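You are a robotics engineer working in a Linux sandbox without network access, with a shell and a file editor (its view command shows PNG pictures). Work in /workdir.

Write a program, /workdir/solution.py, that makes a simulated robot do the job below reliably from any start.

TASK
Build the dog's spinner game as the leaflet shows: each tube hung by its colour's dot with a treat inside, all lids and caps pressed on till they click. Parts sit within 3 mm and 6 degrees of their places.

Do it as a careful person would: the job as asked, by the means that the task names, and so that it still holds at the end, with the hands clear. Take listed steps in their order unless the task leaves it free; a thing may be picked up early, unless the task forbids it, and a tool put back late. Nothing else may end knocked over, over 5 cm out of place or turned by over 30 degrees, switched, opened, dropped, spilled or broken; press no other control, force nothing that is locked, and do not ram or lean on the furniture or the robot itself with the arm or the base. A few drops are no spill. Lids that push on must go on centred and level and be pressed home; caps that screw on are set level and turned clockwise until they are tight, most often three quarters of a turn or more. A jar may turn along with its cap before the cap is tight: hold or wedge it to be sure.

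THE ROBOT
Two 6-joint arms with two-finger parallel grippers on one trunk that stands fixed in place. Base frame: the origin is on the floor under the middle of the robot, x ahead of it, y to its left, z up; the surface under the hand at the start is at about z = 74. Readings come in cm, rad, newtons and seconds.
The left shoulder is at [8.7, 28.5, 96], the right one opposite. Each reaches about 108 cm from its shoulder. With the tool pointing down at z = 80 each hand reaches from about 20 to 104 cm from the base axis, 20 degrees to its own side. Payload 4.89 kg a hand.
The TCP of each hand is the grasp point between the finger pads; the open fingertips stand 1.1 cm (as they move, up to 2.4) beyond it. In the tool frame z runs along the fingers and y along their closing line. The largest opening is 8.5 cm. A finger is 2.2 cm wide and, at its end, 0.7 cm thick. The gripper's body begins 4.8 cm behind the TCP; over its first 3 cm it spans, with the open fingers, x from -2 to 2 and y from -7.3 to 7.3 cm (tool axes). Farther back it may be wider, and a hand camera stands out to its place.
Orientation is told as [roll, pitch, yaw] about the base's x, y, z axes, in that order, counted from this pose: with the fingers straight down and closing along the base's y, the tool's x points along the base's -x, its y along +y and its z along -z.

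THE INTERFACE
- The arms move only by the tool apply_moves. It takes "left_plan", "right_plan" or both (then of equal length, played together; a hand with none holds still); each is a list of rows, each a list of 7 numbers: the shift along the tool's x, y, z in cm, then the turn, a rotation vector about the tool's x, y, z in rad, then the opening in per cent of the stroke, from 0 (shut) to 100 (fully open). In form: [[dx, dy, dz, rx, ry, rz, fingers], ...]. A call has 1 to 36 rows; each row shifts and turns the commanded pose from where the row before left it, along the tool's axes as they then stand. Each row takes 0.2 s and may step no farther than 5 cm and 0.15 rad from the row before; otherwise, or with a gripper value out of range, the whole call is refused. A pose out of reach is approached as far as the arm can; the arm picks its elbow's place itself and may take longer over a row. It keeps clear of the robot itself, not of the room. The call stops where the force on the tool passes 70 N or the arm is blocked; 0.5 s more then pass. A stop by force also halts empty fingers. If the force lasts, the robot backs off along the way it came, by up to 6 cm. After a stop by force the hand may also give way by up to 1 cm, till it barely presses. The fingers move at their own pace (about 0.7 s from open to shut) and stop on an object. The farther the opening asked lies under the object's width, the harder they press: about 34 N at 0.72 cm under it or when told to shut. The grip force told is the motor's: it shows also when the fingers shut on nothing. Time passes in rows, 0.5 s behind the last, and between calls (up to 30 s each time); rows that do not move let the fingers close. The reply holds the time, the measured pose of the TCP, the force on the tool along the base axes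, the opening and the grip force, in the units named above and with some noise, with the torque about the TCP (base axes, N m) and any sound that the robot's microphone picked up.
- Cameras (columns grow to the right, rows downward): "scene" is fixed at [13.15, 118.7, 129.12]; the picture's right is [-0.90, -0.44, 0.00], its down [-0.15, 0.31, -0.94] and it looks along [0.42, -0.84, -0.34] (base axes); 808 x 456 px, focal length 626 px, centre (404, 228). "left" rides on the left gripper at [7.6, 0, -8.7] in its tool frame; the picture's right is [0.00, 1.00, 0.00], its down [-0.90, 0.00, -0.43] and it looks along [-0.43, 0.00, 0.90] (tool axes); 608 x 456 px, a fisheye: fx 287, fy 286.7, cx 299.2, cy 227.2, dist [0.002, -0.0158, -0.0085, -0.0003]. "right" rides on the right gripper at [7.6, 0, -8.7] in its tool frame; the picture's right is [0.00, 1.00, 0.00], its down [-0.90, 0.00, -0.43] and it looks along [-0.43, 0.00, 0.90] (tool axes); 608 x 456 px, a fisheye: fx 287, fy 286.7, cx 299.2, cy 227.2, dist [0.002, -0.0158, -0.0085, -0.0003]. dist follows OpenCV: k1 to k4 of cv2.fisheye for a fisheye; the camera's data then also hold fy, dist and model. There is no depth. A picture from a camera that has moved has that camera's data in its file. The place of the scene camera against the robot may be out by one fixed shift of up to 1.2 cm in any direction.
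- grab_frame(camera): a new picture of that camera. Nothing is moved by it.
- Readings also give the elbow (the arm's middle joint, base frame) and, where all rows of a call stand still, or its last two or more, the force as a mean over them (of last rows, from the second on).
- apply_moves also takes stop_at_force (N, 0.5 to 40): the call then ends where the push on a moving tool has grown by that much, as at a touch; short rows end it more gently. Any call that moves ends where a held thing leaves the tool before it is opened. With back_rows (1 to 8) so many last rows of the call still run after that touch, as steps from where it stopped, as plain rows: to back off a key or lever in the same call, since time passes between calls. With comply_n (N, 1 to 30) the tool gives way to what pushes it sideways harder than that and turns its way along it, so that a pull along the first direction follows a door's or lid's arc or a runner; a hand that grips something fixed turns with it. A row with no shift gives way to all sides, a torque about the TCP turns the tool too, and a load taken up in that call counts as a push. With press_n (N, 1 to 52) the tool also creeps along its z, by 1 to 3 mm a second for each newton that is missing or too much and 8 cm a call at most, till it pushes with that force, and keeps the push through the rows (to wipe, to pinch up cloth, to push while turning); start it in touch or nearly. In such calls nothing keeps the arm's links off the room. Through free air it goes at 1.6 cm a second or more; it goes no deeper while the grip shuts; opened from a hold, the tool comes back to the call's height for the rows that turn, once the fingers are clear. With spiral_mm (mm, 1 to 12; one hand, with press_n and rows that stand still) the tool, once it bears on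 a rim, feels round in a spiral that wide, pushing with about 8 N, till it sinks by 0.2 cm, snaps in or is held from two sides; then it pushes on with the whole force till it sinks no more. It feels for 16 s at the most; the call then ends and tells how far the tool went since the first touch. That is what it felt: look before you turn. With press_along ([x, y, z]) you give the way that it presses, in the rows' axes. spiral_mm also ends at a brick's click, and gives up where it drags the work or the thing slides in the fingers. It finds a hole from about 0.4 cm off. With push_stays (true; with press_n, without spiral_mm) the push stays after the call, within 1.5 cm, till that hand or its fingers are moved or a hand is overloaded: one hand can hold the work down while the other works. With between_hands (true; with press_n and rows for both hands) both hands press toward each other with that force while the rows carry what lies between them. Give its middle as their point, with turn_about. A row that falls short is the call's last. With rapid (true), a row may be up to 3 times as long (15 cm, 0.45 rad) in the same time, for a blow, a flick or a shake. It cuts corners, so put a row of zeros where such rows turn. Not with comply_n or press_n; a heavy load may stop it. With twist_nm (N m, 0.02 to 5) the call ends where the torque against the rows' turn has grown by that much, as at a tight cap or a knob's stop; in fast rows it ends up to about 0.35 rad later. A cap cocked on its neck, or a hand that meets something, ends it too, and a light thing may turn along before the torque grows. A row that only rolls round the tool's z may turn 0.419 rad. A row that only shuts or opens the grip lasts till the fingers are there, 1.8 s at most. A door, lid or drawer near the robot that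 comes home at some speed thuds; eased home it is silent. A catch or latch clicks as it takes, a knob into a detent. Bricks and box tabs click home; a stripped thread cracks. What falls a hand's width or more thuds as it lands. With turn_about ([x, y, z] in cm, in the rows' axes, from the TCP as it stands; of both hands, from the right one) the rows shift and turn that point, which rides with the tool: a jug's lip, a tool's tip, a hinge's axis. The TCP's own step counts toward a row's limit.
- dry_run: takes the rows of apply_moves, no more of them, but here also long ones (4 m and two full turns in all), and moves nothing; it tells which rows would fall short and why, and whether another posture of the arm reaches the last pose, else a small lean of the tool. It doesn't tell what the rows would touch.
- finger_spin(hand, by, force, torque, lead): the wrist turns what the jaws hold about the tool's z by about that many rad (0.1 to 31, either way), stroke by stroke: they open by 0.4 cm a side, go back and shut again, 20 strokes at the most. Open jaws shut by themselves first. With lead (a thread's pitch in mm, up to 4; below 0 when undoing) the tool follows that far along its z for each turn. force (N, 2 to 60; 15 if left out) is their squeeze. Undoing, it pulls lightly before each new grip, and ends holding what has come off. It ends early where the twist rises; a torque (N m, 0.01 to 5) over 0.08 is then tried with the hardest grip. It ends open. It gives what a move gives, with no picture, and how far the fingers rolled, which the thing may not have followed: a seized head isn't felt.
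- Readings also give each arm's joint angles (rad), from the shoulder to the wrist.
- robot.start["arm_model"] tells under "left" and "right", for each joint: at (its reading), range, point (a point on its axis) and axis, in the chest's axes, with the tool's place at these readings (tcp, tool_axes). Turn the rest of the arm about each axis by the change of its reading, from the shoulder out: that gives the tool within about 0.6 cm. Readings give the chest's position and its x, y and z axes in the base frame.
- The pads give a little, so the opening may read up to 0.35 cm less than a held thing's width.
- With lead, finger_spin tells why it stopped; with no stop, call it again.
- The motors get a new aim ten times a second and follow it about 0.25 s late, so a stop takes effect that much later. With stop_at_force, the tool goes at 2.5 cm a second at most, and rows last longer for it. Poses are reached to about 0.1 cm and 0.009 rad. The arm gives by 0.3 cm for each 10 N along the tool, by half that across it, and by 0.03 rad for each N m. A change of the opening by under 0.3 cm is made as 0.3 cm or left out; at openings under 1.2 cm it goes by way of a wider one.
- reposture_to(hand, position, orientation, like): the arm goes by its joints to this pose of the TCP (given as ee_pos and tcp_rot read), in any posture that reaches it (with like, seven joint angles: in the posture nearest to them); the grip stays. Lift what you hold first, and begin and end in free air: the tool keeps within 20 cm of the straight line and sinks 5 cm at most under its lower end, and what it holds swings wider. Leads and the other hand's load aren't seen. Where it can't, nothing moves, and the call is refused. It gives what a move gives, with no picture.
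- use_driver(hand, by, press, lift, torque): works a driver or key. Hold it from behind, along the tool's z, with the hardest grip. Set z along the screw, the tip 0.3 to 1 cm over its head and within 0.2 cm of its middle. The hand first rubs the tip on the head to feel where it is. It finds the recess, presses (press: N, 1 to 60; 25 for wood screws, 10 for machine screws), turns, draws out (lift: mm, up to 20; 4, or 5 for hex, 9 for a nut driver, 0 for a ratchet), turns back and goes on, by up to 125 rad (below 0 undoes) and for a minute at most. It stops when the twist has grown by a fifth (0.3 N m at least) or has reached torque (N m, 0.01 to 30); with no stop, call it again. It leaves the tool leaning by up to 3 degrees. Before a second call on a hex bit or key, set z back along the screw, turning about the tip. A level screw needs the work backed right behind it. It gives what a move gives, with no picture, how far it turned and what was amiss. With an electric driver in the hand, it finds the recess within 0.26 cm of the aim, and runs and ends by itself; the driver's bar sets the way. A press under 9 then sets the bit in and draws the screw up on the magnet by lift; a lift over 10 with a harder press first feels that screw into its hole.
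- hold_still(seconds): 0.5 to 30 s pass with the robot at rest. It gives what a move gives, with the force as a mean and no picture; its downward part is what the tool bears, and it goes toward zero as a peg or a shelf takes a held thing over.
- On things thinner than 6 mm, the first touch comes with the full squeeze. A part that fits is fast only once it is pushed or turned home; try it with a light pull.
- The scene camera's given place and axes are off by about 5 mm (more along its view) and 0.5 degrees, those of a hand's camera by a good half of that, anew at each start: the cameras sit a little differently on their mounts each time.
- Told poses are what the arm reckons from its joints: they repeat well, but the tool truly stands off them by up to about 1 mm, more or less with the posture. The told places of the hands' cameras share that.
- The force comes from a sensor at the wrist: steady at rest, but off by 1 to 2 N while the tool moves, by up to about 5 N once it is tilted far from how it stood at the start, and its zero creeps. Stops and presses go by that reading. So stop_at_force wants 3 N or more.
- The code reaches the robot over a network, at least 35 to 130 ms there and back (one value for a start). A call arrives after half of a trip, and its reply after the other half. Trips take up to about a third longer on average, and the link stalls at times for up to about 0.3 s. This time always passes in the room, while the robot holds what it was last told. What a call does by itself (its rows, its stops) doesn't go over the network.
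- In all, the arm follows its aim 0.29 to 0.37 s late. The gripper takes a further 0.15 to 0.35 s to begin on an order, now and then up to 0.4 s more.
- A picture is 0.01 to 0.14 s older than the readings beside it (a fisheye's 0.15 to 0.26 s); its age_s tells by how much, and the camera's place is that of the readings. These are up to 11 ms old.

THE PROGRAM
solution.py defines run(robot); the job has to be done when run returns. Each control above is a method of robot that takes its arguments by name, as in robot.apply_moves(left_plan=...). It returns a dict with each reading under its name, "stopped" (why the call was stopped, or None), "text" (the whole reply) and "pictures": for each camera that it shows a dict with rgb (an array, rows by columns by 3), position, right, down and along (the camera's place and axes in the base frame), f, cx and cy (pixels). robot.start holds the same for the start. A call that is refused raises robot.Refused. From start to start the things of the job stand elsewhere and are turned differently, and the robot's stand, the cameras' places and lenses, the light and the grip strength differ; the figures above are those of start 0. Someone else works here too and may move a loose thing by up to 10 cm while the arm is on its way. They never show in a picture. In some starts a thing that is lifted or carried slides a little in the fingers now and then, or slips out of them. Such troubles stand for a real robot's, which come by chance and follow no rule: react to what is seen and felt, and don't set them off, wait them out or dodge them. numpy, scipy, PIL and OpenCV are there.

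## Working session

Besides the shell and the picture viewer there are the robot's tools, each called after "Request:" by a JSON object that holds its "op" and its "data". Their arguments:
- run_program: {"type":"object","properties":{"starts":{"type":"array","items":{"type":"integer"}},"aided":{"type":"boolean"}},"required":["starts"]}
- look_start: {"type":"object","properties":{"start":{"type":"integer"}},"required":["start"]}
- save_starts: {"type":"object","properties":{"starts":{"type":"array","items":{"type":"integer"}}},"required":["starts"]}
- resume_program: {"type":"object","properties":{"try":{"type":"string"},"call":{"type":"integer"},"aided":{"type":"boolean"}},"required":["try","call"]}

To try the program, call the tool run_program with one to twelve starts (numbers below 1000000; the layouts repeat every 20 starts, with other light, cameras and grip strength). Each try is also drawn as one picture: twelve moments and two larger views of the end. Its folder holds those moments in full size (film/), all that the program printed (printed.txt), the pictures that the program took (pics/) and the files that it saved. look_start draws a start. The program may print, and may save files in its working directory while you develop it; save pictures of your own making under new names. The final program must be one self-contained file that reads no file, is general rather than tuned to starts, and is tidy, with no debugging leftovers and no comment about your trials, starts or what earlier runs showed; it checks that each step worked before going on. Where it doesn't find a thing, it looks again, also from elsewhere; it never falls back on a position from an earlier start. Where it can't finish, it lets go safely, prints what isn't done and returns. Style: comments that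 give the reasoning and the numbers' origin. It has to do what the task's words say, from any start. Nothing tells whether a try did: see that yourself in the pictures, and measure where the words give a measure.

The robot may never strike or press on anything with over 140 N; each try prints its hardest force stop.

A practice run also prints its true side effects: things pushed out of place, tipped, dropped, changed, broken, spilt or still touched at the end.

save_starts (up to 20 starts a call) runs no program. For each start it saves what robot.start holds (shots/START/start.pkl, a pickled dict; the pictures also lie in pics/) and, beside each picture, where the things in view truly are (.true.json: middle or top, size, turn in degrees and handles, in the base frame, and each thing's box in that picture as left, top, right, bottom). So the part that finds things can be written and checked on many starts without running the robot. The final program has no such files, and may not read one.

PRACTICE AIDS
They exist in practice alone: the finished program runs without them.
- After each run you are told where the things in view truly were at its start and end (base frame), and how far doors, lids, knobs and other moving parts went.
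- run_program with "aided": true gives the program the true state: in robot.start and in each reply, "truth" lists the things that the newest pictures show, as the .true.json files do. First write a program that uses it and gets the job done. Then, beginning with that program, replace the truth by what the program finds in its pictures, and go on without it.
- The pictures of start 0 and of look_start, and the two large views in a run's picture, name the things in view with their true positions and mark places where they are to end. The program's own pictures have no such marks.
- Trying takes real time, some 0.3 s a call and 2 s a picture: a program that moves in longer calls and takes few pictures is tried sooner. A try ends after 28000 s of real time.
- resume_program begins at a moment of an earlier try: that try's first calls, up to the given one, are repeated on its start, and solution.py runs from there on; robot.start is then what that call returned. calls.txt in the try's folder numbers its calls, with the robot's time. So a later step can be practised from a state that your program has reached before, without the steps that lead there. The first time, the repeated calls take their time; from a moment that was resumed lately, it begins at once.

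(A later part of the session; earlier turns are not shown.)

```bash
cd /workdir && cat src/c_finding.py src/f_scene.py
```

```text
# ---------------------------------------------------------------------------- finding things

UNSEEN, GREY, WHITE, BROWN, RED, YELLOW, BLUE, GREEN, OTHER, EDGES = range(10)
CELL = 0.4
# The part of the room that the arms can reach with the hand pointing down.
XS, YS = np.arange(28, 108, CELL), np.arange(-72, 64, CELL)


def tints(rgb):
    """ln(red / green) and ln(blue / green): unlike brightness, these hardly change with shade."""
    logs = np.log(np.maximum(rgb, 0) + 6.0)
    return logs[..., [0, 2]] - logs[..., [1]]


def table_tint(views, table):
    """One camera's colour cast: the commonest tint in front of the robot is the grey table's."""
    points = grid(np.arange(45, 86), np.arange(-40, 31), [table])
    found = np.vstack([tints(view.colours(view.project(points)[None])[0][view.shows(points, ())]) for view in views])
    counts, u, v = np.histogram2d(*found.T, bins=120, range=[(-0.6, 0.6)] * 2)
    i, j = np.unravel_index(ndimage.gaussian_filter(counts, 3).argmax(), counts.shape)
    return np.array([u[i], v[j]]) + 0.005


def filled(view, outlines):
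    """The pixels within closed outlines. Their points must lie close: the lens bends straight lines."""
    mask = np.zeros(view.rgb.shape[:2], np.uint8)
    for uv in view.project(outlines).round().astype(np.int32):
        cv2.fillPoly(mask, [uv], 1)
    return mask > 0


def silhouette(view, placed_solids):
    faces = np.vstack([carry(T, solid.corners[solid.hull.simplices]) for solid, T in placed_solids])
    return filled(view, np.linspace(faces, np.roll(faces, -1, 1), 10, axis=2).reshape(-1, 30, 3))


@functools.lru_cache(maxsize=64)
def colour_classes(view):
    """Each pixel's class. The limits lie midway between the tints measured on the things."""
    rgb = cv2.GaussianBlur(view.rgb.astype(np.float32), (0, 0), 0.7)
    u, v = np.moveaxis(tints(rgb) - view.arm.cast, -1, 0)
    u = np.where(rgb[..., 0] > 248, np.maximum(u, 0.06), u)  # a clipped channel reads too low
    v = np.where(rgb[..., 2] > 248, np.maximum(v, 0), v)
    yellow = (v < np.where(rgb[..., 1] > 240, -0.36, -0.68)) & (u > -0.2)  # glare pales it, and the wood too
    green = np.ascontiguousarray(view.rgb[..., 1])
    neutral = (abs(u) < 0.1) & (abs(v) < 0.14)
    bright = rgb[..., 1] > 1.17 * cv2.medianBlur(green, 81)  # against the table around it
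    classes = np.select(
        [u > 0.62, yellow, (u < -0.15) & (v > 0.15), (u < -0.25) & (v < -0.15),
         neutral & bright, neutral, (u > 0.05) & (v < -0.12)],
        [RED, YELLOW, BLUE, GREEN, WHITE, GREY, BROWN], OTHER).astype(np.uint8)
    classes[silhouette(view, [(solid, view.tool) for solid in view.fingers])] = UNSEEN
    pixels = grid(*map(np.arange, classes.shape))[:, ::-1]
    classes[~view.framed(pixels).reshape(classes.shape)] = UNSEEN
    return classes


@functools.lru_cache(maxsize=64)
def edge_picture(view):
    slope = ndimage.gaussian_gradient_magnitude(view.rgb[..., 0].astype(np.float32), 1.2)
    return (slope / EDGE_FLOOR).clip(0, 1.5) / 1.5


def sample(image, uv):
    uv = np.asarray(uv, np.float32)
    return cv2.remap(image, uv[..., 0], uv[..., 1], cv2.INTER_NEAREST)


def shifted(layer, offset):
    """The map whose value at each cell is the layer's at that cell plus the offset."""
    M = np.array([[1, 0, -offset[1] / CELL], [0, 1, -offset[0] / CELL]])
    return cv2.warpAffine(layer, M, layer.shape[::-1])


# Points that lie within each part, where every picture must show its colour, and points just
# beside it, which many pictures see past. A lid's sides are as dark as the table; its top counts.
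PROBES = {
    'board': (grid(np.linspace(-15, 15, 9), (-6, 3.5, 6), [2.5]),
              np.vstack([grid(np.linspace(-15, 15, 9), (-8.5, 8.5), [2.5]), grid((-17.5, 17.5), (-5, 0, 5), [2.5])])),
    'post': (grid((-0.6, 0.6), (-1.7, 1.7), (1, 4, 7, 10.5)),
             np.vstack([grid((-1.7, 1.7), (-1.5, 1.5), (1, 7, 10.5)), grid([0], (-2.9, 2.9), (1, 7, 10.5))])),
    'tube': (np.vstack([lathe((1.6, 1), (1.6, 4), (1.6, 8.5), count=6), grid((-2.6, -2.3, 2.3, 2.6), [0], [6])]),
             np.vstack([lathe((3, 1), (3, 8.5), count=6), grid([0], (-2.6, 2.6), [6])])),
    'treat': (np.vstack([circle(0.6, 1, 6), [[0, 0, 1]]]), circle(1.9, 1, 8)),
    'lid': (circle(1.8, 1.5, 12), np.vstack([circle(3.3, 1.5, 8), circle(0.4, 1.5, 4)])),
    'cap': (grid((-0.8, 0.8), (-2, 0, 2), (0.5, 1.5)),
            np.vstack([grid((-2, 2), (-1.8, 0, 1.8), [1.5]), grid((-0.6, 0.6), (-3.2, 3.2), [1.5])])),
}


def is_round(kind, T):
    """Whether a part in this pose looks the same when it is turned about the upright."""
    return kind == 'treat' or kind == 'lid' and abs(T[2, 2]) > 0.9


def within(kind, T):
    """The points that show the colour of a part in this pose. Of a fallen lid only what faces up is bright."""
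    if kind != 'lid' or T[2, 2] > 0.9:
        return carry(T, PROBES[kind][0])
    skirt = carry(T, lathe((2.33, 0.05), (2.33, 0.7), (2.33, 1.35), count=24))
    return skirt[skirt[:, 2] > skirt[:, 2].max() - 0.5]


def beside(kind, rest):
    """The points just beside a part that rests so: round a fallen one, a ring level with its upper side."""
    if rest[2, 2] > 0.99:
        return carry(rest, PROBES[kind][1])
    axis, across = rest[:3, 2], unit(np.cross(UP, rest[:3, 2]))
    frame = pose(carry(rest, SHAPES[kind].centre))
    frame[:3, :3] = np.column_stack([axis, across, np.cross(axis, across)])
    x, y, z = carry(inverse(frame) @ rest, SHAPES[kind].corners).max(0)
    ring = carry(frame, rectangle(x + 0.9, y + 0.9, z))
    return np.vstack([along(ring[k - 1], ring[k], 3) for k in range(4)])


def hollowness(kind, T, views):
    """By what share the middle of a flat-lying lid or cap is darker than its rim: it is shaded if the open side is up."""
    rim = circle(2.32, 0, 24) if kind == 'lid' else grid((-1.12, 1.12), np.linspace(-2, 2, 9), [0])
    face = T @ pose((0, 0, SHAPES[kind].high[2] * (T[2, 2] > 0)))
    middle, rim = (np.array([np.median(view.colours(view.project(carry(face, points))[None])[..., 1]) for view in views])
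                   for points in (rim * (0.75 if kind == 'lid' else 0.5), rim))
    return 1 - np.median(middle / rim)


def end_marks(kind, T, views, others):
    """How many points of a post's fork, or of a tube's mouth and pins, show as edges in a picture.
    Each counts from -1/3 to 2/3, so that mere grain sums to about nothing."""
    total = 0.0
    for view in views:
        uv, normals, points = visible_outline(SHAPES[kind], inverse(view.camera()) @ T, view, others)
        x, y, z = abs(points.T)
        marks = (y < 0.7) & (z > FORK_FLOOR - 0.1) if kind == 'post' else (x > 2.2) | (np.hypot(x, y) < 1.9)
        if marks.any():
            strength = edge_strength(view, uv[marks], normals[marks], 1).max(1)
            total += np.sum(strength / (strength + 2 * EDGE_FLOOR) - 1 / 3)
    return total / len(views)


def turned_to_pins(T, views, others):
    """The tube's pose, turned about its axis to where its hubs and pins show best."""
    return max((T @ level((0, 0, 0), turn) for turn in np.arange(-90, 90, 5) * DEG),
               key=lambda tried: end_marks('tube', tried, views, others))


def is_wrong_way_up(kind, T, views, others):
    """Whether the pictures show that a part lies end for end: most of its outline fits either way."""
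    if kind in ('post', 'tube'):  # the right end has 12 to 50 points more, if the marks show at all
        return end_marks(kind, end_for_end(kind, T), views, others) > end_marks(kind, T, views, others) + 6
    return kind != 'treat' and abs(T[2, 2]) > 0.9 and (hollowness(kind, T, views) > 0.23) != (T[2, 2] < 0)


def covered(things, margin):
    """The cells that lie under these shapes or within the margin of them."""
    cells = grid(XS, YS)
    mask = np.zeros(len(cells), bool)
    for shape, T in things:
        outline = ConvexHull(carry(T, shape.corners)[:, :2]).equations
        near = np.linalg.norm(cells - T[:2, 3], axis=1) < 2 * shape.radius + margin
        mask[near] |= (cells[near] @ outline[:, :2].T + outline[:, 2]).max(1) < margin
    return mask.reshape(len(XS), len(YS))


class Survey:
    """Pictures from all over the table, merged into level maps of what colour is where."""

    def __init__(self, views, table):
        self.views, self.table = views, table
        self.classes = {view: colour_classes(view) for view in views}
        self.layers, self.edge_maps = {}, {}

    def discounting(self, wooden):
        """The same survey, but blind to the brown of the known wooden things, the table's rim and the floor."""
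        grey = ndimage.binary_erosion(self.table_top(), iterations=round(2.4 / CELL), border_value=1)
        j, i = cv2.findContours(grey.astype(np.uint8), cv2.RETR_EXTERNAL, cv2.CHAIN_APPROX_NONE)[0][0][:, 0].T
        outline, survey = np.column_stack([XS[i], YS[j], 0 * i + self.table]), Survey(self.views, self.table)
        for view, classes in self.classes.items():
            known = silhouette(view, [(solid, T) for shape, T in wooden for solid in shape.solids])
            known = ndimage.binary_dilation(known, iterations=3) | ~filled(view, outline[None])
            survey.classes[view] = np.where(known & (classes == BROWN), UNSEEN, classes)
        return survey

    def cell_pixels(self, view, height):
        return view.project(grid(XS, YS, [self.table + height])).reshape(len(XS), len(YS), 2)

    def share(self, colour, height):
        """For each cell at this height, the share of the pictures that show the colour there."""
        height = round(height * 2) / 2
        if height not in self.layers:
            self.layers[height] = np.array([sample(self.classes[view], self.cell_pixels(view, height))
                                            for view in self.views])
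        layer = self.layers[height]
        return ((layer == colour).sum(0) / ((layer != UNSEEN).sum(0) + 0.3)).astype(np.float32)

    def edges(self, height):
        """For each cell at this height, how plain an edge the pictures show there, from 0 to 1."""
        height = round(height * 2) / 2
        if height not in self.edge_maps:
            total = seen = 0.3
            for view in self.views:
                uv = self.cell_pixels(view, height)
                shown = sample(colour_classes(view), uv) != UNSEEN
                total, seen = total + sample(edge_picture(view), uv) * shown, seen + shown
            self.edge_maps[height] = ((total - 0.3) / seen).astype(np.float32)
        return self.edge_maps[height]

    def table_top(self):
        """The cells of the table: the hull of the grey patches over 100 cm2, and a 2 cm wooden rim."""
        patches, _ = ndimage.label(ndimage.binary_opening(self.share(GREY, 0) > 0.5, iterations=2))
        cells = np.argwhere((patches > 0) & (np.bincount(patches.ravel())[patches] * CELL ** 2 > 100))
        top = np.zeros(patches.shape, np.uint8)
        cv2.fillConvexPoly(top, cv2.convexHull(cells[:, ::-1].astype(np.int32)), 1)
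        return ndimage.binary_dilation(top, iterations=round(2 / CELL))

    def clutter(self):
        """Cells where hardly a picture shows the table or its rim: something stands there."""
        bare = self.share(GREY, 0) + self.share(BROWN, 0)
        return ndimage.binary_opening(bare < 0.15) & self.table_top()

    def candidates(self, kind, colour, rest, area, count):
        """The scores and poses at which a part likeliest lies in the area, in the way that `rest` gives.
        With EDGES for its colour, it is sought by its outline as seen from above."""
        if not area.any():
            return []
        if colour == EDGES:
            outline = carry(rest, SHAPES[kind].outline(carry(inverse(rest), 100 * UP))[0])
            groups, chart = [(outline[::1 + len(outline) // 50], 1)], self.edges
        else:
            groups, chart = [(within(kind, rest), 1), (beside(kind, rest), -0.8)], functools.partial(self.share, colour)
        weighted = [(p, weight / len(points)) for points, weight in groups for p in points]
        charts = {z: chart(z) for z in {p[2] for p, _ in weighted}}
        yaws = np.arange(0, 1 if is_round(kind, rest) else 180, 5 if kind == 'board' or colour == EDGES else 10) * DEG
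        if 0.1 < rest[2, 2] < 0.99:
            yaws = np.concatenate([yaws, yaws + np.pi])
        scores = np.array([sum(weight * shifted(charts[p[2]], carry(level((0, 0, 0), yaw), p))
                               for p, weight in weighted) for yaw in yaws])
        best = scores.max(0) * area
        peaks = np.argwhere((best == ndimage.maximum_filter(best, 7)) & (best > 0.15))
        peaks = sorted(peaks, key=lambda cell: -best[tuple(cell)])[:count]
        return [(best[i, j], level((XS[i], YS[j], self.table), yaws[scores[:, i, j].argmax()]) @ rest) for i, j in peaks]

    def likeliest(self, kind, colour, places, count):
        """The poses of the best candidates of all places, which are pairs of a rest and an area."""
        found = [entry for rest, area in places for entry in self.candidates(kind, colour, rest, area, count)]
        return [T for _, T in sorted(found, key=lambda entry: -entry[0])[:count + len(places) // 3]]

    def nearest_views(self, kind, T, others):
        """The four nearest pictures that show most of a part in this pose."""
        points = within(kind, T)
        views = [view for view in self.views if view.shows(points, others).mean() > 0.6]
        return sorted(views, key=lambda view: np.linalg.norm(view.camera()[:3, 3] - points.mean(0)))[:4]

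    def judge(self, kind, colour, T, others):
        """Fits a candidate to its nearest pictures. Gives its pose and a grade from 0 to 1."""
        shape, views = SHAPES[kind], self.nearest_views(kind, T, others)
        if not views:
            return T, 0.0

        def refit(T, spread):
            return fit(shape, T, views, spread, others, about=level(carry(T, shape.centre), 0))

        T, support = refit(T, (0.6, 0.6, 0, 0, 0, 0 if is_round(kind, T) else 0.4 / shape.radius + 0.05))
        if kind == 'tube' and support > 0.4:
            T, support = refit(turned_to_pins(T, views, others), (0.3, 0.3, 0, 0, 0, 0.05))
        if abs(T[2, 2]) < 0.99 and support > 0.15:  # what has fallen may lie askew on something
            for scale in (1, 0.5):
                askew, better = refit(T, scale * np.array([0.6, 0.6, 0.8, 0.2, 0.2, 0.1]))
                if better > support + 0.06:
                    T, support = askew, better
        points = within(kind, T)
        seen = np.concatenate([sample(self.classes[view], view.project(points)[None])[0][view.shows(points, others)]
                               for view in views] + [[OTHER]])
        return T, np.nan_to_num(support) * np.mean(seen == colour)

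    def search(self, kind, colour, poses, others, either_way_up):
        """Judges the candidates. Gives the poses and grades of those that lie apart, the best first."""
        shape, found = SHAPES[kind], []
        if either_way_up and kind != 'treat':  # the colours don't tell its ends apart
            poses = poses + [end_for_end(kind, T) for T in poses]
        for T, grade in sorted((self.judge(kind, colour, T, others) for T in poses), key=lambda entry: -entry[1]):
            if grade == 0 or either_way_up and is_wrong_way_up(kind, T, self.nearest_views(kind, T, others)[:3], others):
                continue
            points = np.vstack([within(kind, T), carry(T, shape.centre)])
            if all(Solid(carry(U, shape.corners)).distance(points).min() > 0.2 for U, _ in found):
                found.append((T, grade))
        return found

    def wall(self, board):
        """The x of the card stands' foot: a long step from grey to white behind the board."""
        layers = []
        for view in self.views:
            uv = self.cell_pixels(view, 0)
            neutral = np.isin(sample(self.classes[view], uv), (GREY, WHITE))
            shade = np.where(neutral, np.log(view.colours(uv)[..., 1].clip(1)), np.nan)
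            layers.append((shade[3:] - shade[:-3]).clip(-0.3, 0.3)[:, abs(YS - board[1, 3]) < 40])
        layers = np.array(layers)
        step = (np.nansum(layers, 0) / np.isfinite(layers).sum(0).clip(1)).mean(1) * (XS[3:] > board[0, 3] + 7)
        return XS[step.argmax() + 1] if step.max() > 0.05 else XS[-1]


# ---------------------------------------------------------------------------- what is where

TABLE = 74.0  # as the task gives it; the cameras measure it anew on the board
FOUND = 0.5  # the share of its outline that a part must show where it is thought to be
CLEAR, LIKELY, DOUBTFUL = 0.6, 0.42, 0.2  # grades in the survey's pictures, which are taken from farther off


class Scene:
    """The board, the parts and what else stands on the table, as last seen."""

    def __init__(self):
        self.table = TABLE
        self.board = None
        self.dots = None  # the colours of the three places for tubes
        self.parts = []
        self.top = self.clutter = np.zeros((len(XS), len(YS)), bool)
        self.wall = XS[-1]

    def things(self, *but):
        """The shapes and poses of the board and all parts but these."""
        things = [(part.shape, part.pose) for part in self.parts if part not in but]
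        return things + ([(SHAPES['board'], self.board)] if self.board is not None and 'board' not in but else [])

    def room(self, *but):
        return Room(self.things(*but), self.clutter, self.wall, self.table)

    def aloft(self, T, carried=()):
        """The pose straight over T in which the hand, and the points that it carries, clear all
        parts, also a post that someone has set down elsewhere."""
        tops = [carry(part.pose, part.shape.corners)[:, 2].max() for part in self.parts if part.place is not None]
        lowest = carry(T, np.vstack([hand_points(4.0), np.reshape(carried, (-1, 3))]))[:, 2].min()
        return raised(T, max(0, max(tops + [self.table + POST_TOP]) + 1.3 - lowest))

    def loose(self, kind=None):
        return [part for part in self.parts if part.place is None and kind in (None, part.kind)]

    def strays(self):
        """The loose parts that have fallen over or lie on something."""
        return [part for part in self.loose() if not part.upright or part.middle()[2] > self.table + part.shape.centre[2] + 1]

    def fitted(self, kind, place):
        return next((part for part in self.parts if part.kind == kind and part.place == place), None)

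    def open_places(self, kind):
        return [place for place in range(COUNTS[kind]) if not self.fitted(kind, place)]

    def stage(self):
        """The kind of part whose turn it is; None when all are fitted."""
        return next((kind for kind in STAGES if self.open_places(kind)), None)

    def mates(self, kind, place):
        """The fitted parts that take this one."""
        if kind == 'tube':
            return [self.fitted('post', place), self.fitted('post', place + 1)]
        return [] if kind == 'post' else [self.fitted('post' if kind == 'cap' else 'tube', place)]

    def home(self, kind, place):
        """The pose in which a part belongs. The slots hold the posts upright, so all follows from the board."""
        hung = SLOT_FLOOR + FORK_FLOOR + PIN_RADIUS - PIN_Z
        height = {'post': SLOT_FLOOR, 'tube': hung, 'treat': hung + 0.3, 'lid': hung + TUBE_TOP - SKIRT,
                  'cap': SLOT_FLOOR + POST_TOP - SKIRT}[kind]
        x = (SLOT_X if kind in ('post', 'cap') else DOT_X)[place]
        return level(carry(self.board, (x, 0, height)), yaw_of(self.board[:3, 0]))

    def mouth(self, place):
        return carry(self.fitted('tube', place).pose, (0, 0, TUBE_TOP))

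    def shift_board(self, T):
        """Takes a new measure of the board; what is fitted to it goes along."""
        for part in self.parts:
            if part.place is not None:
                part.pose = T @ inverse(self.board) @ part.pose
        self.board = T

    def forget(self, part):
        """A part is not where it was thought to be; neither is what was fitted to it."""
        gone = [part] + [other for other in self.parts if other.place is not None and part in self.mates(other.kind, other.place)]
        self.parts = [other for other in self.parts if other not in gone]

    # ---- measuring in close pictures

    def measure(self, part, view, spread, about=None):
        """Fits the part to a new picture. Gives whether it is there."""
        about = level(part.middle(), 0) if about is None else about
        T, support = fit(part.shape, part.pose, [view], spread, self.things(part), about)
        if support > FOUND:
            part.pose = T
        return support > FOUND

    def measure_board(self, view):
        flat = level(self.board[:3, 3], yaw_of(self.board[:3, 0]))
        T, support = fit(SHAPES['board'], flat, [view], (0.4, 0.4, 0.15, 0.004, 0.004, 0.02), self.things('board'))
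        if not support > FOUND:
            raise Setback('the board is not where it was')
        self.shift_board(T)

    def measure_swing(self, tube, view):
        """A hung tube swings on its pins. Gives whether it is there."""
        return self.measure(tube, view, (0.05, 0.05, 0.05, 0.1, 0, 0), tube.pose @ pose((0, 0, PIN_Z)))

    def has_gone(self, part, view):
        """Whether the picture shows the part's place well, and the part is not there."""
        others = self.things(part)
        if view.shows(within(part.kind, part.pose), others).mean() < 0.7:
            return False
        spread = (0.4, 0.4, 0, 0, 0, 0 if part.round else 0.05)
        return fit(part.shape, part.pose, [view], spread, others, level(part.middle(), 0))[1] < 0.35

    # ---- finding things in a survey

    def find_board(self, survey):
        shape, tried = SHAPES['board'], []
        orders = [self.dots] if self.dots else list(itertools.permutations((RED, YELLOW, BLUE)))
        for _, T in survey.candidates('board', BROWN, np.eye(4), survey.table_top(), 2):
            views = sorted(survey.views, key=lambda view: np.linalg.norm(view.camera()[:3, 3] - T[:3, 3]))[:6]
            for half_turn in (0, np.pi):
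                found, support = fit(shape, T @ level((0, 0, 0), half_turn), views, (1, 1, 0.5, 0, 0, 0.05))
                # The outline fits both ways round; the dots lie along one side only.
                dots = carry(found, [(x, DOT_Y, BOARD_TOP) for x in DOT_X])
                seen = np.array([sample(survey.classes[view], view.project(dots)[None])[0] for view in views])
                order = max(orders, key=lambda order: (seen == order).sum())
                tried.append((np.nan_to_num(support) + (seen == order).mean(), found, order))
        if not tried or max(entry[0] for entry in tried) < 0.6:
            raise Setback('the board is not to be seen')
        _, found, self.dots = max(tried, key=lambda entry: entry[0])
        self.shift_board(found)
        self.top, self.wall = survey.table_top(), survey.wall(found)

    def missing(self):
        """The kinds, colours and numbers of the parts not found yet, the tall ones first: they hide the others."""
        wanted = [('tube', colour, 1) for colour in self.dots]
        wanted += [(kind, COLOURS[kind], COUNTS[kind]) for kind in ('post', 'cap', 'lid', 'treat')]
        lacking = [(kind, colour, count - sum((part.kind, part.colour) == (kind, colour) for part in self.parts))
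                   for kind, colour, count in wanted]
        return [entry for entry in lacking if entry[2]]

    def confirm_parts(self, survey):
        """Forgets the loose parts that the survey doesn't show where they were."""
        for part in self.loose():
            part.pose, grade = survey.judge(part.kind, part.colour, part.pose, self.things(part))
            if grade < LIKELY or not part.upright:
                self.forget(part)

    def likely_poses(self, survey, kind, colour, count, fallen):
        """Where a missing part may be: upright on the table or, if it may have fallen, in any way,
        also on the board or against a card stand."""
        board = [(SHAPES['board'], self.board)]
        area = self.top & (XS < self.wall + 4 * fallen)[:, None] & ~covered(self.things('board'), 0.6)
        if not fallen:
            return survey.likeliest(kind, colour, [(RESTS[kind][0], area & ~covered(board, 0))], count)
        on_table = [(rest, area & ~covered(board, -2)) for rest in RESTS[kind]]
        on_board = [(raised(rest, BOARD_TOP), area & covered(board, 0)) for rest in RESTS[kind]]
        if colour != BROWN:
            return survey.likeliest(kind, colour, on_table + on_board, count)
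        # Wood on wood shows only by its edges, and these tell enough only where the part lies level or stands.
        survey = survey.discounting(board + [(part.shape, part.pose) for part in self.parts if part.colour == BROWN])
        level_on_board = [(rest, cells) for rest, cells in on_board if not 0.1 < rest[2, 2] < 0.99]
        return (survey.likeliest(kind, colour, on_table + on_board, count)
                + survey.likeliest(kind, EDGES, level_on_board, count))

    def find_parts(self, survey, fallen, inspected):
        """Looks for the missing parts. One that may have fallen counts only once its place has been
        inspected from nearby. Gives the points that want such a look."""
        hints = []
        for kind, colour, count in self.missing():
            poses = self.likely_poses(survey, kind, colour, count + 2, fallen)
            for T, grade in survey.search(kind, colour, poses, self.things(), fallen)[:count + 3]:
                part = Part(kind, colour, T)
                seen_closely = any(np.linalg.norm((part.middle() - point)[:2]) < 6 for point in inspected)
                if count > 0 and (grade > FOUND and seen_closely if fallen else grade > LIKELY):
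                    self.parts.append(part)
                    count -= 1
                elif count > 0 and grade > DOUBTFUL and not seen_closely:
                    hints.append(part.middle())
                    count -= grade > CLEAR  # then the weaker hints can wait
        self.clutter = survey.clutter() & ~covered(self.things(), 2.5)
        return hints
```

```bash
cd /workdir && cat src/h_job.py
```

```text
# ---------------------------------------------------------------------------- the job

SURVEY_HEIGHT = 31.0  # over the table: the fingertips pass 3 cm over the card stands
TOUCH = 4.0  # stop_at_force wants 3 N or more
STIFFNESS = 17.0  # N for each cm that the aim lies beyond a touch: the arm and the pads give
# How far over its seat a part first meets its mate: the slot's depth, the hubs' way down the posts, the skirt.
ENTRY = {'post': BOARD_TOP - SLOT_FLOOR, 'tube': 2.5, 'treat': 0, 'lid': SKIRT, 'cap': SKIRT}
# A part that stops nearer than this to its seat has gone in. A hub can stay 3 mm higher, on the edge
# of the fork's floor, until the tube is let go.
SEATED = {'post': 0.45, 'tube': 0.8, 'treat': 0.45, 'lid': 0.45, 'cap': 0.45}
LID_TURN = 13 * DEG  # a lid sits without strain when its corners lie about midway between the tube's
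LID_TILT = 15 * DEG
# Tilted so, a tube has one hub 4 mm under the other; with the offset, its foot keeps 2 mm off a post.
TUBE_TILT, HUB_OFFSET = 4 * DEG, 0.25
PATIENCE = 6  # setbacks in a row, with no part gained, after which the job is given up


class Job:
    def __init__(self, robot):
        self.robot = robot
        self.arms = [Arm(robot, 'right'), Arm(robot, 'left')]
        self.scene = Scene()
        self.planner = Planner(self.scene, self.arms)
        self.calibrated = False
        self.doubted = []  # neighbours that seemed moved once; the survey that followed settled that

    # ---- moving about

    def parking(self, arm):
        return tool_pose((48, 48 * arm.side, self.scene.table + SURVEY_HEIGHT), 0)

    def travel(self, arm, goal, opening=None):
        """Straight up, over everything to the goal and straight down to it. The other arm makes way."""
        for other in self.arms:
            if other is not arm and np.linalg.norm(other.aim[:3, 3] - self.parking(other)[:3, 3]) > 3:
                self.route(other, self.parking(other))
        self.route(arm, goal, opening)

    def route(self, arm, goal, opening=None):
        room, carried, widest = self.scene.room(arm.load), arm.carried(), max(arm.opening(), opening or 0)
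        start, end = self.scene.aloft(arm.aim, carried), self.scene.aloft(goal, carried)

        def freedom(T):
            return min(room.clearance(np.vstack([arm.body(T, widest), carry(T, carried)])), 3) * (arm.slack(T) > -0.5)

        best = None
        # Where the hand would swing into a stand or out of reach, it turns nearer to the robot.
        for back, up in itertools.product((0, 8, 16, 24), (0, 3, 7)):
            turns = [pose((-back, 0, up)) @ T for T in (start, end)] if back or up else []
            corners = [start] + turns + [end]
            # What leant on a stand starts out in touch with it; the way straight back from there is free.
            judged = corners[1:] if back and not freedom(start) else corners
            worth = min(freedom(T) for a, b in zip(judged, judged[1:]) for T in arm.between(a, b, 2.0))
            if best is None or worth > best[0]:
                best = worth, corners
            if worth == 3:
                break
        if not best[0]:
            raise Setback(f'the {arm.name} arm has no free way')
        if start[2, 3] > arm.aim[2, 3] + 0.5:
            arm.go(start)
        arm.go(*best[1][1:], *([goal] if end[2, 3] > goal[2, 3] else []), opening=opening)

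    # ---- looking over the table

    def sweep(self, shift, yaw):
        """Each camera takes six pictures of its half; the farthest row leans to see the stands."""
        views = []
        for arm in self.arms:
            for x, y, lean in ((48, 42, 0), (64, 42, 0), (78, 42, 12), (78, 13, 12), (64, 13, 0), (48, 13, 0)):
                at = (x - shift, (y + shift) * arm.side, self.scene.table + SURVEY_HEIGHT)
                self.travel(arm, tool_pose(at, yaw * arm.side, lean * DEG), STROKE)
                views.append(arm.look())
            if arm.cast is None:
                arm.cast = table_tint(views[-6:], self.scene.table)
        return views

    def close_views(self, point):
        """Up to three pictures of a point from just over the parts, each from another side."""
        arm, views, room = self.arms[int(point[1] > 0)], [], self.scene.room()
        for yaws in ((-70, -45), (0, -20, 20), (70, 45)):
            poses = [self.scene.aloft(tool_pose(point + (2 - lean / 2) * heading(yaw * DEG), yaw * DEG, lean * DEG))
                     for lean in (0, 20) for yaw in yaws]
            poses = [T for T in poses if self.planner.strain(arm, T, room, STROKE) < CRAMPED[1]]
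            if poses:
                self.travel(arm, poses[0], STROKE)
                views.append(arm.look())
        return views

    def calibrate_cameras(self):
        """Four close views of the board, turned and leant, show where each camera really sits."""
        scene, heights = self.scene, []
        for arm in self.arms[::-1]:
            views = []
            x, y = min(scene.board[0, 3] - 2, 76), scene.board[1, 3] + 3 * arm.side
            for back, yaw, lean in ((0, -75, 0), (0, 75, 0), (2, 0, -15), (2, 0, 28)):
                self.travel(arm, tool_pose((x - back, y, scene.table + 17), yaw * DEG, lean * DEG))
                views.append(arm.look())
            scene.board[2, 3] = TABLE  # a camera that sits off along its view has misjudged this height
            for _ in range(3):
                scene.board, support = calibrate(arm, views, scene.board, ())
            if not support > FOUND:
                arm.mount = np.zeros(6)
                raise Setback('the board was not where it had been seen')
            heights.append(scene.board[2, 3])
        scene.table, self.calibrated = np.mean(heights), True

    def look_over_table(self):
        """Finds the board and the parts. While some are missing, it looks closer and from elsewhere."""
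        scene = self.scene
        views = self.sweep(0, 0)
        scene.find_board(Survey(views, scene.table))
        if not self.calibrated:
            self.calibrate_cameras()
        survey, inspected, swept_twice = Survey(views, scene.table), [], False
        scene.confirm_parts(survey)
        hints = scene.find_parts(survey, bool(scene.parts), inspected)  # at first all stand as they were laid out
        for _ in range(4):
            if not scene.missing() or swept_twice and not hints:
                break
            if hints:
                inspected += hints[:4]
                views = views + [view for point in hints[:4] for view in self.close_views(point)]
            else:
                views, swept_twice = views + self.sweep(8, 50 * DEG), True
            hints = scene.find_parts(Survey(views, scene.table), True, inspected)

    # ---- taking a part

    def pick(self, grip):
        """Takes the part, unless it turns out to lie end for end. Gives whether it did."""
        scene, arm, part = self.scene, grip.arm, grip.part
        approach, turn = inverse(part.pose) @ grip.tool, 0 if part.round else 0.1

        def aimed():
            return levelled(part.pose @ approach)

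        self.travel(arm, scene.aloft(grip.tool), grip.opening)
        view = arm.look()
        if not scene.measure(part, view, (0.6, 0.6, 0, 0, 0, turn)):
            raise Setback(f'the {part.kind} is not where it was')
        if is_wrong_way_up(part.kind, part.pose, [view], scene.things(part)):
            part.pose = end_for_end(part.kind, part.pose)
            return False
        # Something that stood within 16 cm may have been moved under the hand.
        for other in scene.loose():
            if other not in [part] + self.doubted and np.linalg.norm((other.pose - part.pose)[:2, 3]) < 16:
                if scene.has_gone(other, view):
                    self.doubted.append(other)
                    raise Setback(f'a {other.kind} has been moved')
        # Beside a fallen part the fingertips may come down on what it lies on; they are deep enough by then.
        met = arm.move(scene.aloft(aimed()), aimed(), touch=TOUCH + 1)
        if met and (part.upright or (arm.measured() - aimed())[2, 3] > 1.5):
            raise Setback(f'the fingers met something on the way to the {part.kind}')
        if not scene.measure(part, arm.look(), (0.3, 0.3, 0.05, 0, 0, turn / 2)):
            raise Setback(f'the {part.kind} is not between the fingers')
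        miss = inverse(arm.measured()) @ aimed()
        if np.linalg.norm(miss[:2, 3]) > 0.15 or abs(miss[1, 0]) > 0.03:
            arm.move(aimed(), touch=TOUCH + 1)
        if part.kind == 'treat':
            self.close_softly(arm, grip.width)
        elif part.kind == 'lid' and part.upright:
            self.close_on_flats(arm, part, grip.opening)
        else:
            arm.move(opening=0)
        arm.take(part)
        if abs(arm.opening() - grip.width) > 0.45:
            raise Setback(f'the fingers have not closed on the {part.kind}')
        self.check_load(arm, arm.look(), play=0.1)
        return True

    @staticmethod
    def close_softly(arm, width):
        """A treat dents from 7 N on, so the opening is narrowed by half millimetres until it is just
        held. The jaws make no step under 3 mm: each comes from a wider opening."""
        for under in np.arange(0.08, 0.4, 0.05):
            arm.move(opening=width - under + 0.45)
            arm.move(opening=width - under)
            if arm.squeeze() > 1.3:
                break

    @staticmethod
    def close_on_flats(arm, lid, opening):
        """Finds the lid's flats by feel and grips it on two of them; its pose then tells its turn.

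        It is 1.7 mm narrower across flats than across corners. Three grips a third of a facet
        apart give both its width and where the flats lie; the next ones make sure.
        """
        start, flats = arm.aim, np.linspace(-FACET / 2, FACET / 2, 61)
        turns, widths = [0.0, FACET / 3, -FACET / 3], []
        for k in range(7):
            if k:
                arm.move(opening=opening)
                arm.move(spun(start, turns[k], lid.middle()))
            arm.move(opening=0)
            widths.append(arm.opening())
            if k < 2:
                continue
            shares = np.cos(FACET / 2 - abs(wrap(np.subtract.outer(flats, turns), FACET)))
            if k == 2:
                across_corners = min(widths / shares, key=np.std).mean()
            if widths[-1] < across_corners * np.cos(FACET / 2) + 0.03:
                break
            recent = 0.3 ** np.arange(k, -1, -1)  # a grip may have turned the lid
            turns.append(flats[((widths - across_corners * shares) ** 2 @ recent).argmin()])
        lid.pose = level(lid.pose[:3, 3], yaw_of(arm.measured()[:3, 1]) + FACET / 2)

    def check_load(self, arm, view, play=0.02):
        """Makes sure that the part is in the fingers, and measures how it sits there: within `play`
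        of where it was, unless it has slid."""
        part = arm.load
        if not arm.holds():
            raise Setback(f'the {part.kind} has slipped out of the fingers')
        part.pose = view.tool @ arm.load_pose
        about, others = view.tool @ pose((0, 0, 1)), self.scene.things(part)  # where the pads bear
        T, support = fit(part.shape, part.pose, [view], (play, play, 0, 0, 0, 0), others, about)
        # Between the pads a part can slide along the tool's x and z and turn about its y. So free a
        # fit errs along the line of sight, the more the smaller the part, and is held back there.
        spread = (0.8, 0.15, 0.8, 0, 0.15 * (part.kind != 'treat'), 0.1 * (part.kind == 'tube'))
        slid, better = fit(part.shape, part.pose, [view], spread, others, about, 7 if part.kind in ('cap', 'treat') else 3)
        if better > np.nan_to_num(support) + 0.12:
            T, support = slid, better
        # The fingers hide much of the outline and glare can wash it out. The last measure then stands.
        if support > 0.8 * FOUND:
            part.pose, arm.load_pose = T, inverse(view.tool) @ T

    def lower(self, arm, goal):
        """Carries the load over the goal and lowers it until it stands. A treat is too soft to be felt landing."""
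        T = arm.tool_for(goal)
        self.travel(arm, self.scene.aloft(T, arm.carried()))
        arm.move(raised(T, 0 if arm.load.kind == 'treat' else -0.6), touch=TOUCH)

    def set_down(self, arm, goal):
        """Puts the load on the table."""
        self.travel(arm, self.scene.aloft(arm.tool_for(goal), arm.carried()))
        self.check_load(arm, arm.look())
        self.lower(arm, goal)
        if not arm.holds():
            raise Setback(f'the {arm.load.kind} has slipped out of the fingers')
        part = arm.release()
        part.pose = pose((*part.middle()[:2], self.scene.table)) @ part.rest_nearest(part.pose)

    # ---- putting it in its place

    def lookout(self, arm, T, mouth):
        """A pose over T from which the camera sees the rim of a tube's mouth past the load."""
        poses = [pose(ahead * heading(yaw_and_lean(T)[0])) @ raised(T, 3) for ahead in (0, 2, 4, 6)]
        for tried in poses:
            to_load = inverse(tried @ arm.load_pose)
            if arm.slack(tried) < 0:
                break
            T = tried
            if arm.load.shape.hides(carry(to_load, circle(2.1, 0, 12) + mouth), carry(to_load @ T, CAMERA), 0.1).mean() < 0.3:
                break
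        return T

    def install(self, plan):
        scene, arm, part, place = self.scene, plan.grip.arm, plan.grip.part, plan.place
        kind, tube = part.kind, scene.fitted('tube', place) if part.kind in ('treat', 'lid') else None
        turn = yaw_of(plan.goal[:3, 0]) - yaw_of(scene.board[:3, 0])
        if kind == 'lid':
            turn = yaw_of((plan.tool @ arm.load_pose)[:3, 0]) - yaw_of(scene.board[:3, 0])
            turn -= wrap(turn - LID_TURN, FACET)

        def seat():
            """The tool's pose with the part in its place; a treat's is just over the tube's mouth."""
            goal = scene.home(kind, place) @ level((0, 0, 0), turn)
            if kind == 'treat':
                goal[:3, 3] = scene.mouth(place) - 0.15 * UP
            return arm.tool_for(goal)

        def look():
            view = arm.look()
            self.check_load(arm, view)
            scene.measure_board(view)
            return view

        def has_gone_in():
            if not arm.holds():
                raise Setback(f'the {kind} has slipped out of the fingers')
            return (arm.measured() - seat())[2, 3] < SEATED[kind]

        for aside in (0, 0, 0.15, -0.15):
            over = scene.aloft(seat(), arm.carried())
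            self.travel(arm, self.lookout(arm, over, scene.mouth(place)) if tube else over)
            view = look()
            if tube and not scene.measure_swing(tube, view) and scene.has_gone(tube, view):
                scene.forget(tube)
                raise Setback('a tube no longer hangs in its place')
            # A cap passes the lids with 2 mm to spare. Where a part has met something, it next goes a little aside.
            way = pose(aside * scene.board[:3, 0]) @ seat()
            if arm.move(scene.aloft(way, arm.carried()), raised(way, ENTRY[kind] + 1), touch=TOUCH + 1):
                continue
            look()
            if kind == 'treat':
                arm.move(seat(), touch=TOUCH)
            elif kind == 'tube':
                self.hook_in(arm, seat())
            elif kind == 'lid':
                self.hook_on(arm, seat(), scene.mouth(place))
            else:
                arm.move(raised(seat(), ENTRY[kind] + 0.6), raised(seat(), -0.5), touch=TOUCH)
                if not has_gone_in():
                    arm.feel_in()
            if has_gone_in():
                break
        else:
            raise Setback(f'the {kind} does not go in')
        part.clicked = kind in ('lid', 'cap') and self.press(arm, 30)  # what the grip's friction bears
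        arm.release()
        part.place, part.pose = place, scene.home(kind, place) @ level((0, 0, 0), turn)
        if kind == 'lid':
            tube.pose = scene.home('tube', place)

    def side_to_lower(self, arm, seat, line):
        """The way along a level line toward which the hand tilts its load more easily."""
        room = self.scene.room(arm.load)

        def awkward(side):
            T = raised(tilted(seat, seat[:3, 3], side, LID_TILT), 3)
            return self.planner.strain(arm, T, room, arm.opening()) + abs(yaw_and_lean(T)[1])

        return min(-line, line, key=awkward)

    def hook_in(self, arm, seat):
        """Hangs a tube as a hand would: tilted, one hub first. The hubs have only 1 mm of play between
        the posts; so the low one goes down well clear of its post until the high one lands on the
        other, and is then laid against its post, which lets the high one in."""
        low_side = self.side_to_lower(arm, seat, self.scene.board[:3, 0])
        T = pose(-HUB_OFFSET * low_side) @ tilted(seat, carry(seat @ arm.load_pose, (0, 0, PIN_Z)), low_side, TUBE_TILT)
        if arm.move(raised(T, ENTRY['tube'] + 0.5), raised(T, ENTRY['tube'] - 1.2), touch=TOUCH):
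            lifted = raised(T, (arm.measured() - T)[2, 3] + 0.2)
            arm.move(lifted, pose((HUB_OFFSET + 0.4) * low_side) @ lifted, step=0.3, touch=TOUCH)
        arm.move(raised(arm.aim, -0.7), raised(seat, 0.5), raised(seat, -0.5), step=0.3, touch=TOUCH)

    def hook_on(self, arm, seat, mouth):
        """Puts a lid on in the same way, one edge of its skirt first. With only 1 mm of play it
        would land on the rim; so that edge goes down well outside the tube, draws it into the
        skirt's round, and the lid is then tipped level over it."""
        low_side = self.side_to_lower(arm, seat, heading(yaw_and_lean(seat)[0]))
        edge = (seat @ arm.load_pose)[:3, 3] + SKIRT_RADIUS * low_side

        def held(tilt, height, outside):
            return pose(mouth + (2.1 + outside) * low_side + height * UP - edge) @ tilted(seat, edge, low_side, tilt)

        depth = -0.42 * SKIRT  # deep enough to catch, and clear of the lid's top
        for way in ((LID_TILT, 0.8, 0.6), (LID_TILT, depth, 0.6), (LID_TILT, depth, -0.1),
                    (LID_TILT / 2, depth, -0.1), (0, depth, -0.05)):
            if arm.move(held(*way), step=0.3, touch=TOUCH):
                arm.move(raised(arm.aim, 1.5))
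                return
        arm.move(raised(seat, -0.5), step=0.3, touch=TOUCH)

    @staticmethod
    def press(arm, most):
        """Pushes straight down from a touch, harder step by step, until it clicks or `most` N are reached."""
        start, zero, clicked = arm.aim, arm.force()[2] - 2, 'snap' in arm.heard
        depth = 0.0
        while not clicked and depth < most / STIFFNESS + 0.3 and arm.force()[2] - zero < most:
            depth += 0.4
            arm.move(raised(start, -depth), step=0.2)
            clicked = 'snap' in arm.heard
        # The arm springs back by what the force had bent it; the fingers open only once it has.
        arm.move(raised(arm.aim, max(0, arm.force()[2] - zero - 2) / STIFFNESS))
        return clicked

    def press_home(self, part):
        """Presses a lid or cap with the fingertips, which bear more than the grip's friction."""
        scene, opening = self.scene, 2.8  # the tips stand on a lid's ring, to both sides of the pins
        top = carry(part.pose, (0, 0, part.shape.high[2]))
        room, options = scene.room(part, *scene.mates(part.kind, part.place)), []
        for arm, half_turn, lean in itertools.product(self.arms, (0, np.pi), (0, 8 * DEG, -8 * DEG)):
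            T = tool_pose(top, yaw_of(scene.board[:3, 0]) + half_turn, lean) @ pose((0, 0, -fingertip(opening)))
            options.append((self.planner.strain(arm, T, room, opening) + 40 * abs(lean) - 0.01 * arm.side * top[1], arm, T))
        cost, arm, T = min(options, key=lambda option: option[0])
        if cost == np.inf:
            raise Setback(f'the {part.kind} is out of reach for a press')
        self.travel(arm, raised(scene.aloft(T), 2), opening)
        scene.measure_board(arm.look())
        T = pose(carry(part.pose, (0, 0, part.shape.high[2])) - top) @ T
        arm.move(raised(T, 1.0), raised(T, -0.6), touch=TOUCH)
        part.clicked = self.press(arm, 52)  # push fits take up to 45 N

    def confirm(self, arm, part):
        """Looks at a part that has just been fitted, with the camera straight over it."""
        yaw, lean = yaw_and_lean(arm.aim)
        T = self.scene.aloft(tool_pose(part.middle(), yaw, lean))
        over = pose((*(part.middle() - carry(T, CAMERA))[:2], 0)) @ T
        self.travel(arm, over if self.planner.strain(arm, over, self.scene.room(), arm.opening()) < np.inf else T)
        view = arm.look()
        self.scene.measure_board(view)
        if self.scene.has_gone(part, view):
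            self.scene.forget(part)
            raise Setback(f'the {part.kind} has not stayed in its place')

    # ---- the whole

    def free_hands(self):
        """Puts what a hand still holds back where it was taken, and lifts the hands."""
        for arm in self.arms:
            with contextlib.suppress(Setback):
                if arm.load and arm.holds():
                    self.lower(arm, arm.taken_from)
            if arm.load:
                arm.release().pose = arm.taken_from

    def step(self):
        plan = self.planner.next_plan()
        self.planner.failed.append(plan.grip)
        if not self.pick(plan.grip):
            return
        arm, part = plan.grip.arm, plan.grip.part
        if plan.place is None:
            self.set_down(arm, plan.goal)
        else:
            self.install(plan)
            for _ in range(2):
                if part.kind in ('lid', 'cap') and not part.clicked:
                    self.press_home(part)
            if part.kind not in ('post', 'treat'):  # a post was felt home, and a tube's floor is too dark to see
                self.confirm(arm, part)
        self.planner.failed.pop()

    def build(self):
        for arm in self.arms:
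            arm.move(raised(arm.aim, max(0, self.scene.table + SURVEY_HEIGHT - arm.aim[2, 3])))
        setbacks = most_fitted = 0
        while setbacks < PATIENCE:
            try:
                self.look_over_table()
                for _ in range(40):  # 17 parts, and room for detours
                    if self.scene.stage() is None:
                        return
                    self.step()
                raise Setback('the detours lead nowhere')
            except (Setback, self.robot.Refused) as why:
                print('Looking again:', why)
                self.free_hands()
                fitted = sum(part.place is not None for part in self.scene.parts)
                setbacks, most_fitted = 1 if fitted > most_fitted else setbacks + 1, max(fitted, most_fitted)

    def finish(self):
        """Takes the hands away and tells what isn't done."""
        for arm in self.arms:
            with contextlib.suppress(Setback):
                self.route(arm, self.parking(arm))
        scene = self.scene
        undone = [f'{kind} {place + 1} is not in its place' for kind in STAGES for place in scene.open_places(kind)]
        undone += [f'{part.kind} {part.place + 1} has not clicked' for part in scene.parts
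                   if part.kind in ('lid', 'cap') and part.place is not None and not part.clicked]
        print('Not done: ' + '; '.join(undone) if undone else 'Done.')


def run(robot):
    job = Job(robot)
    job.build()
    job.finish()
```

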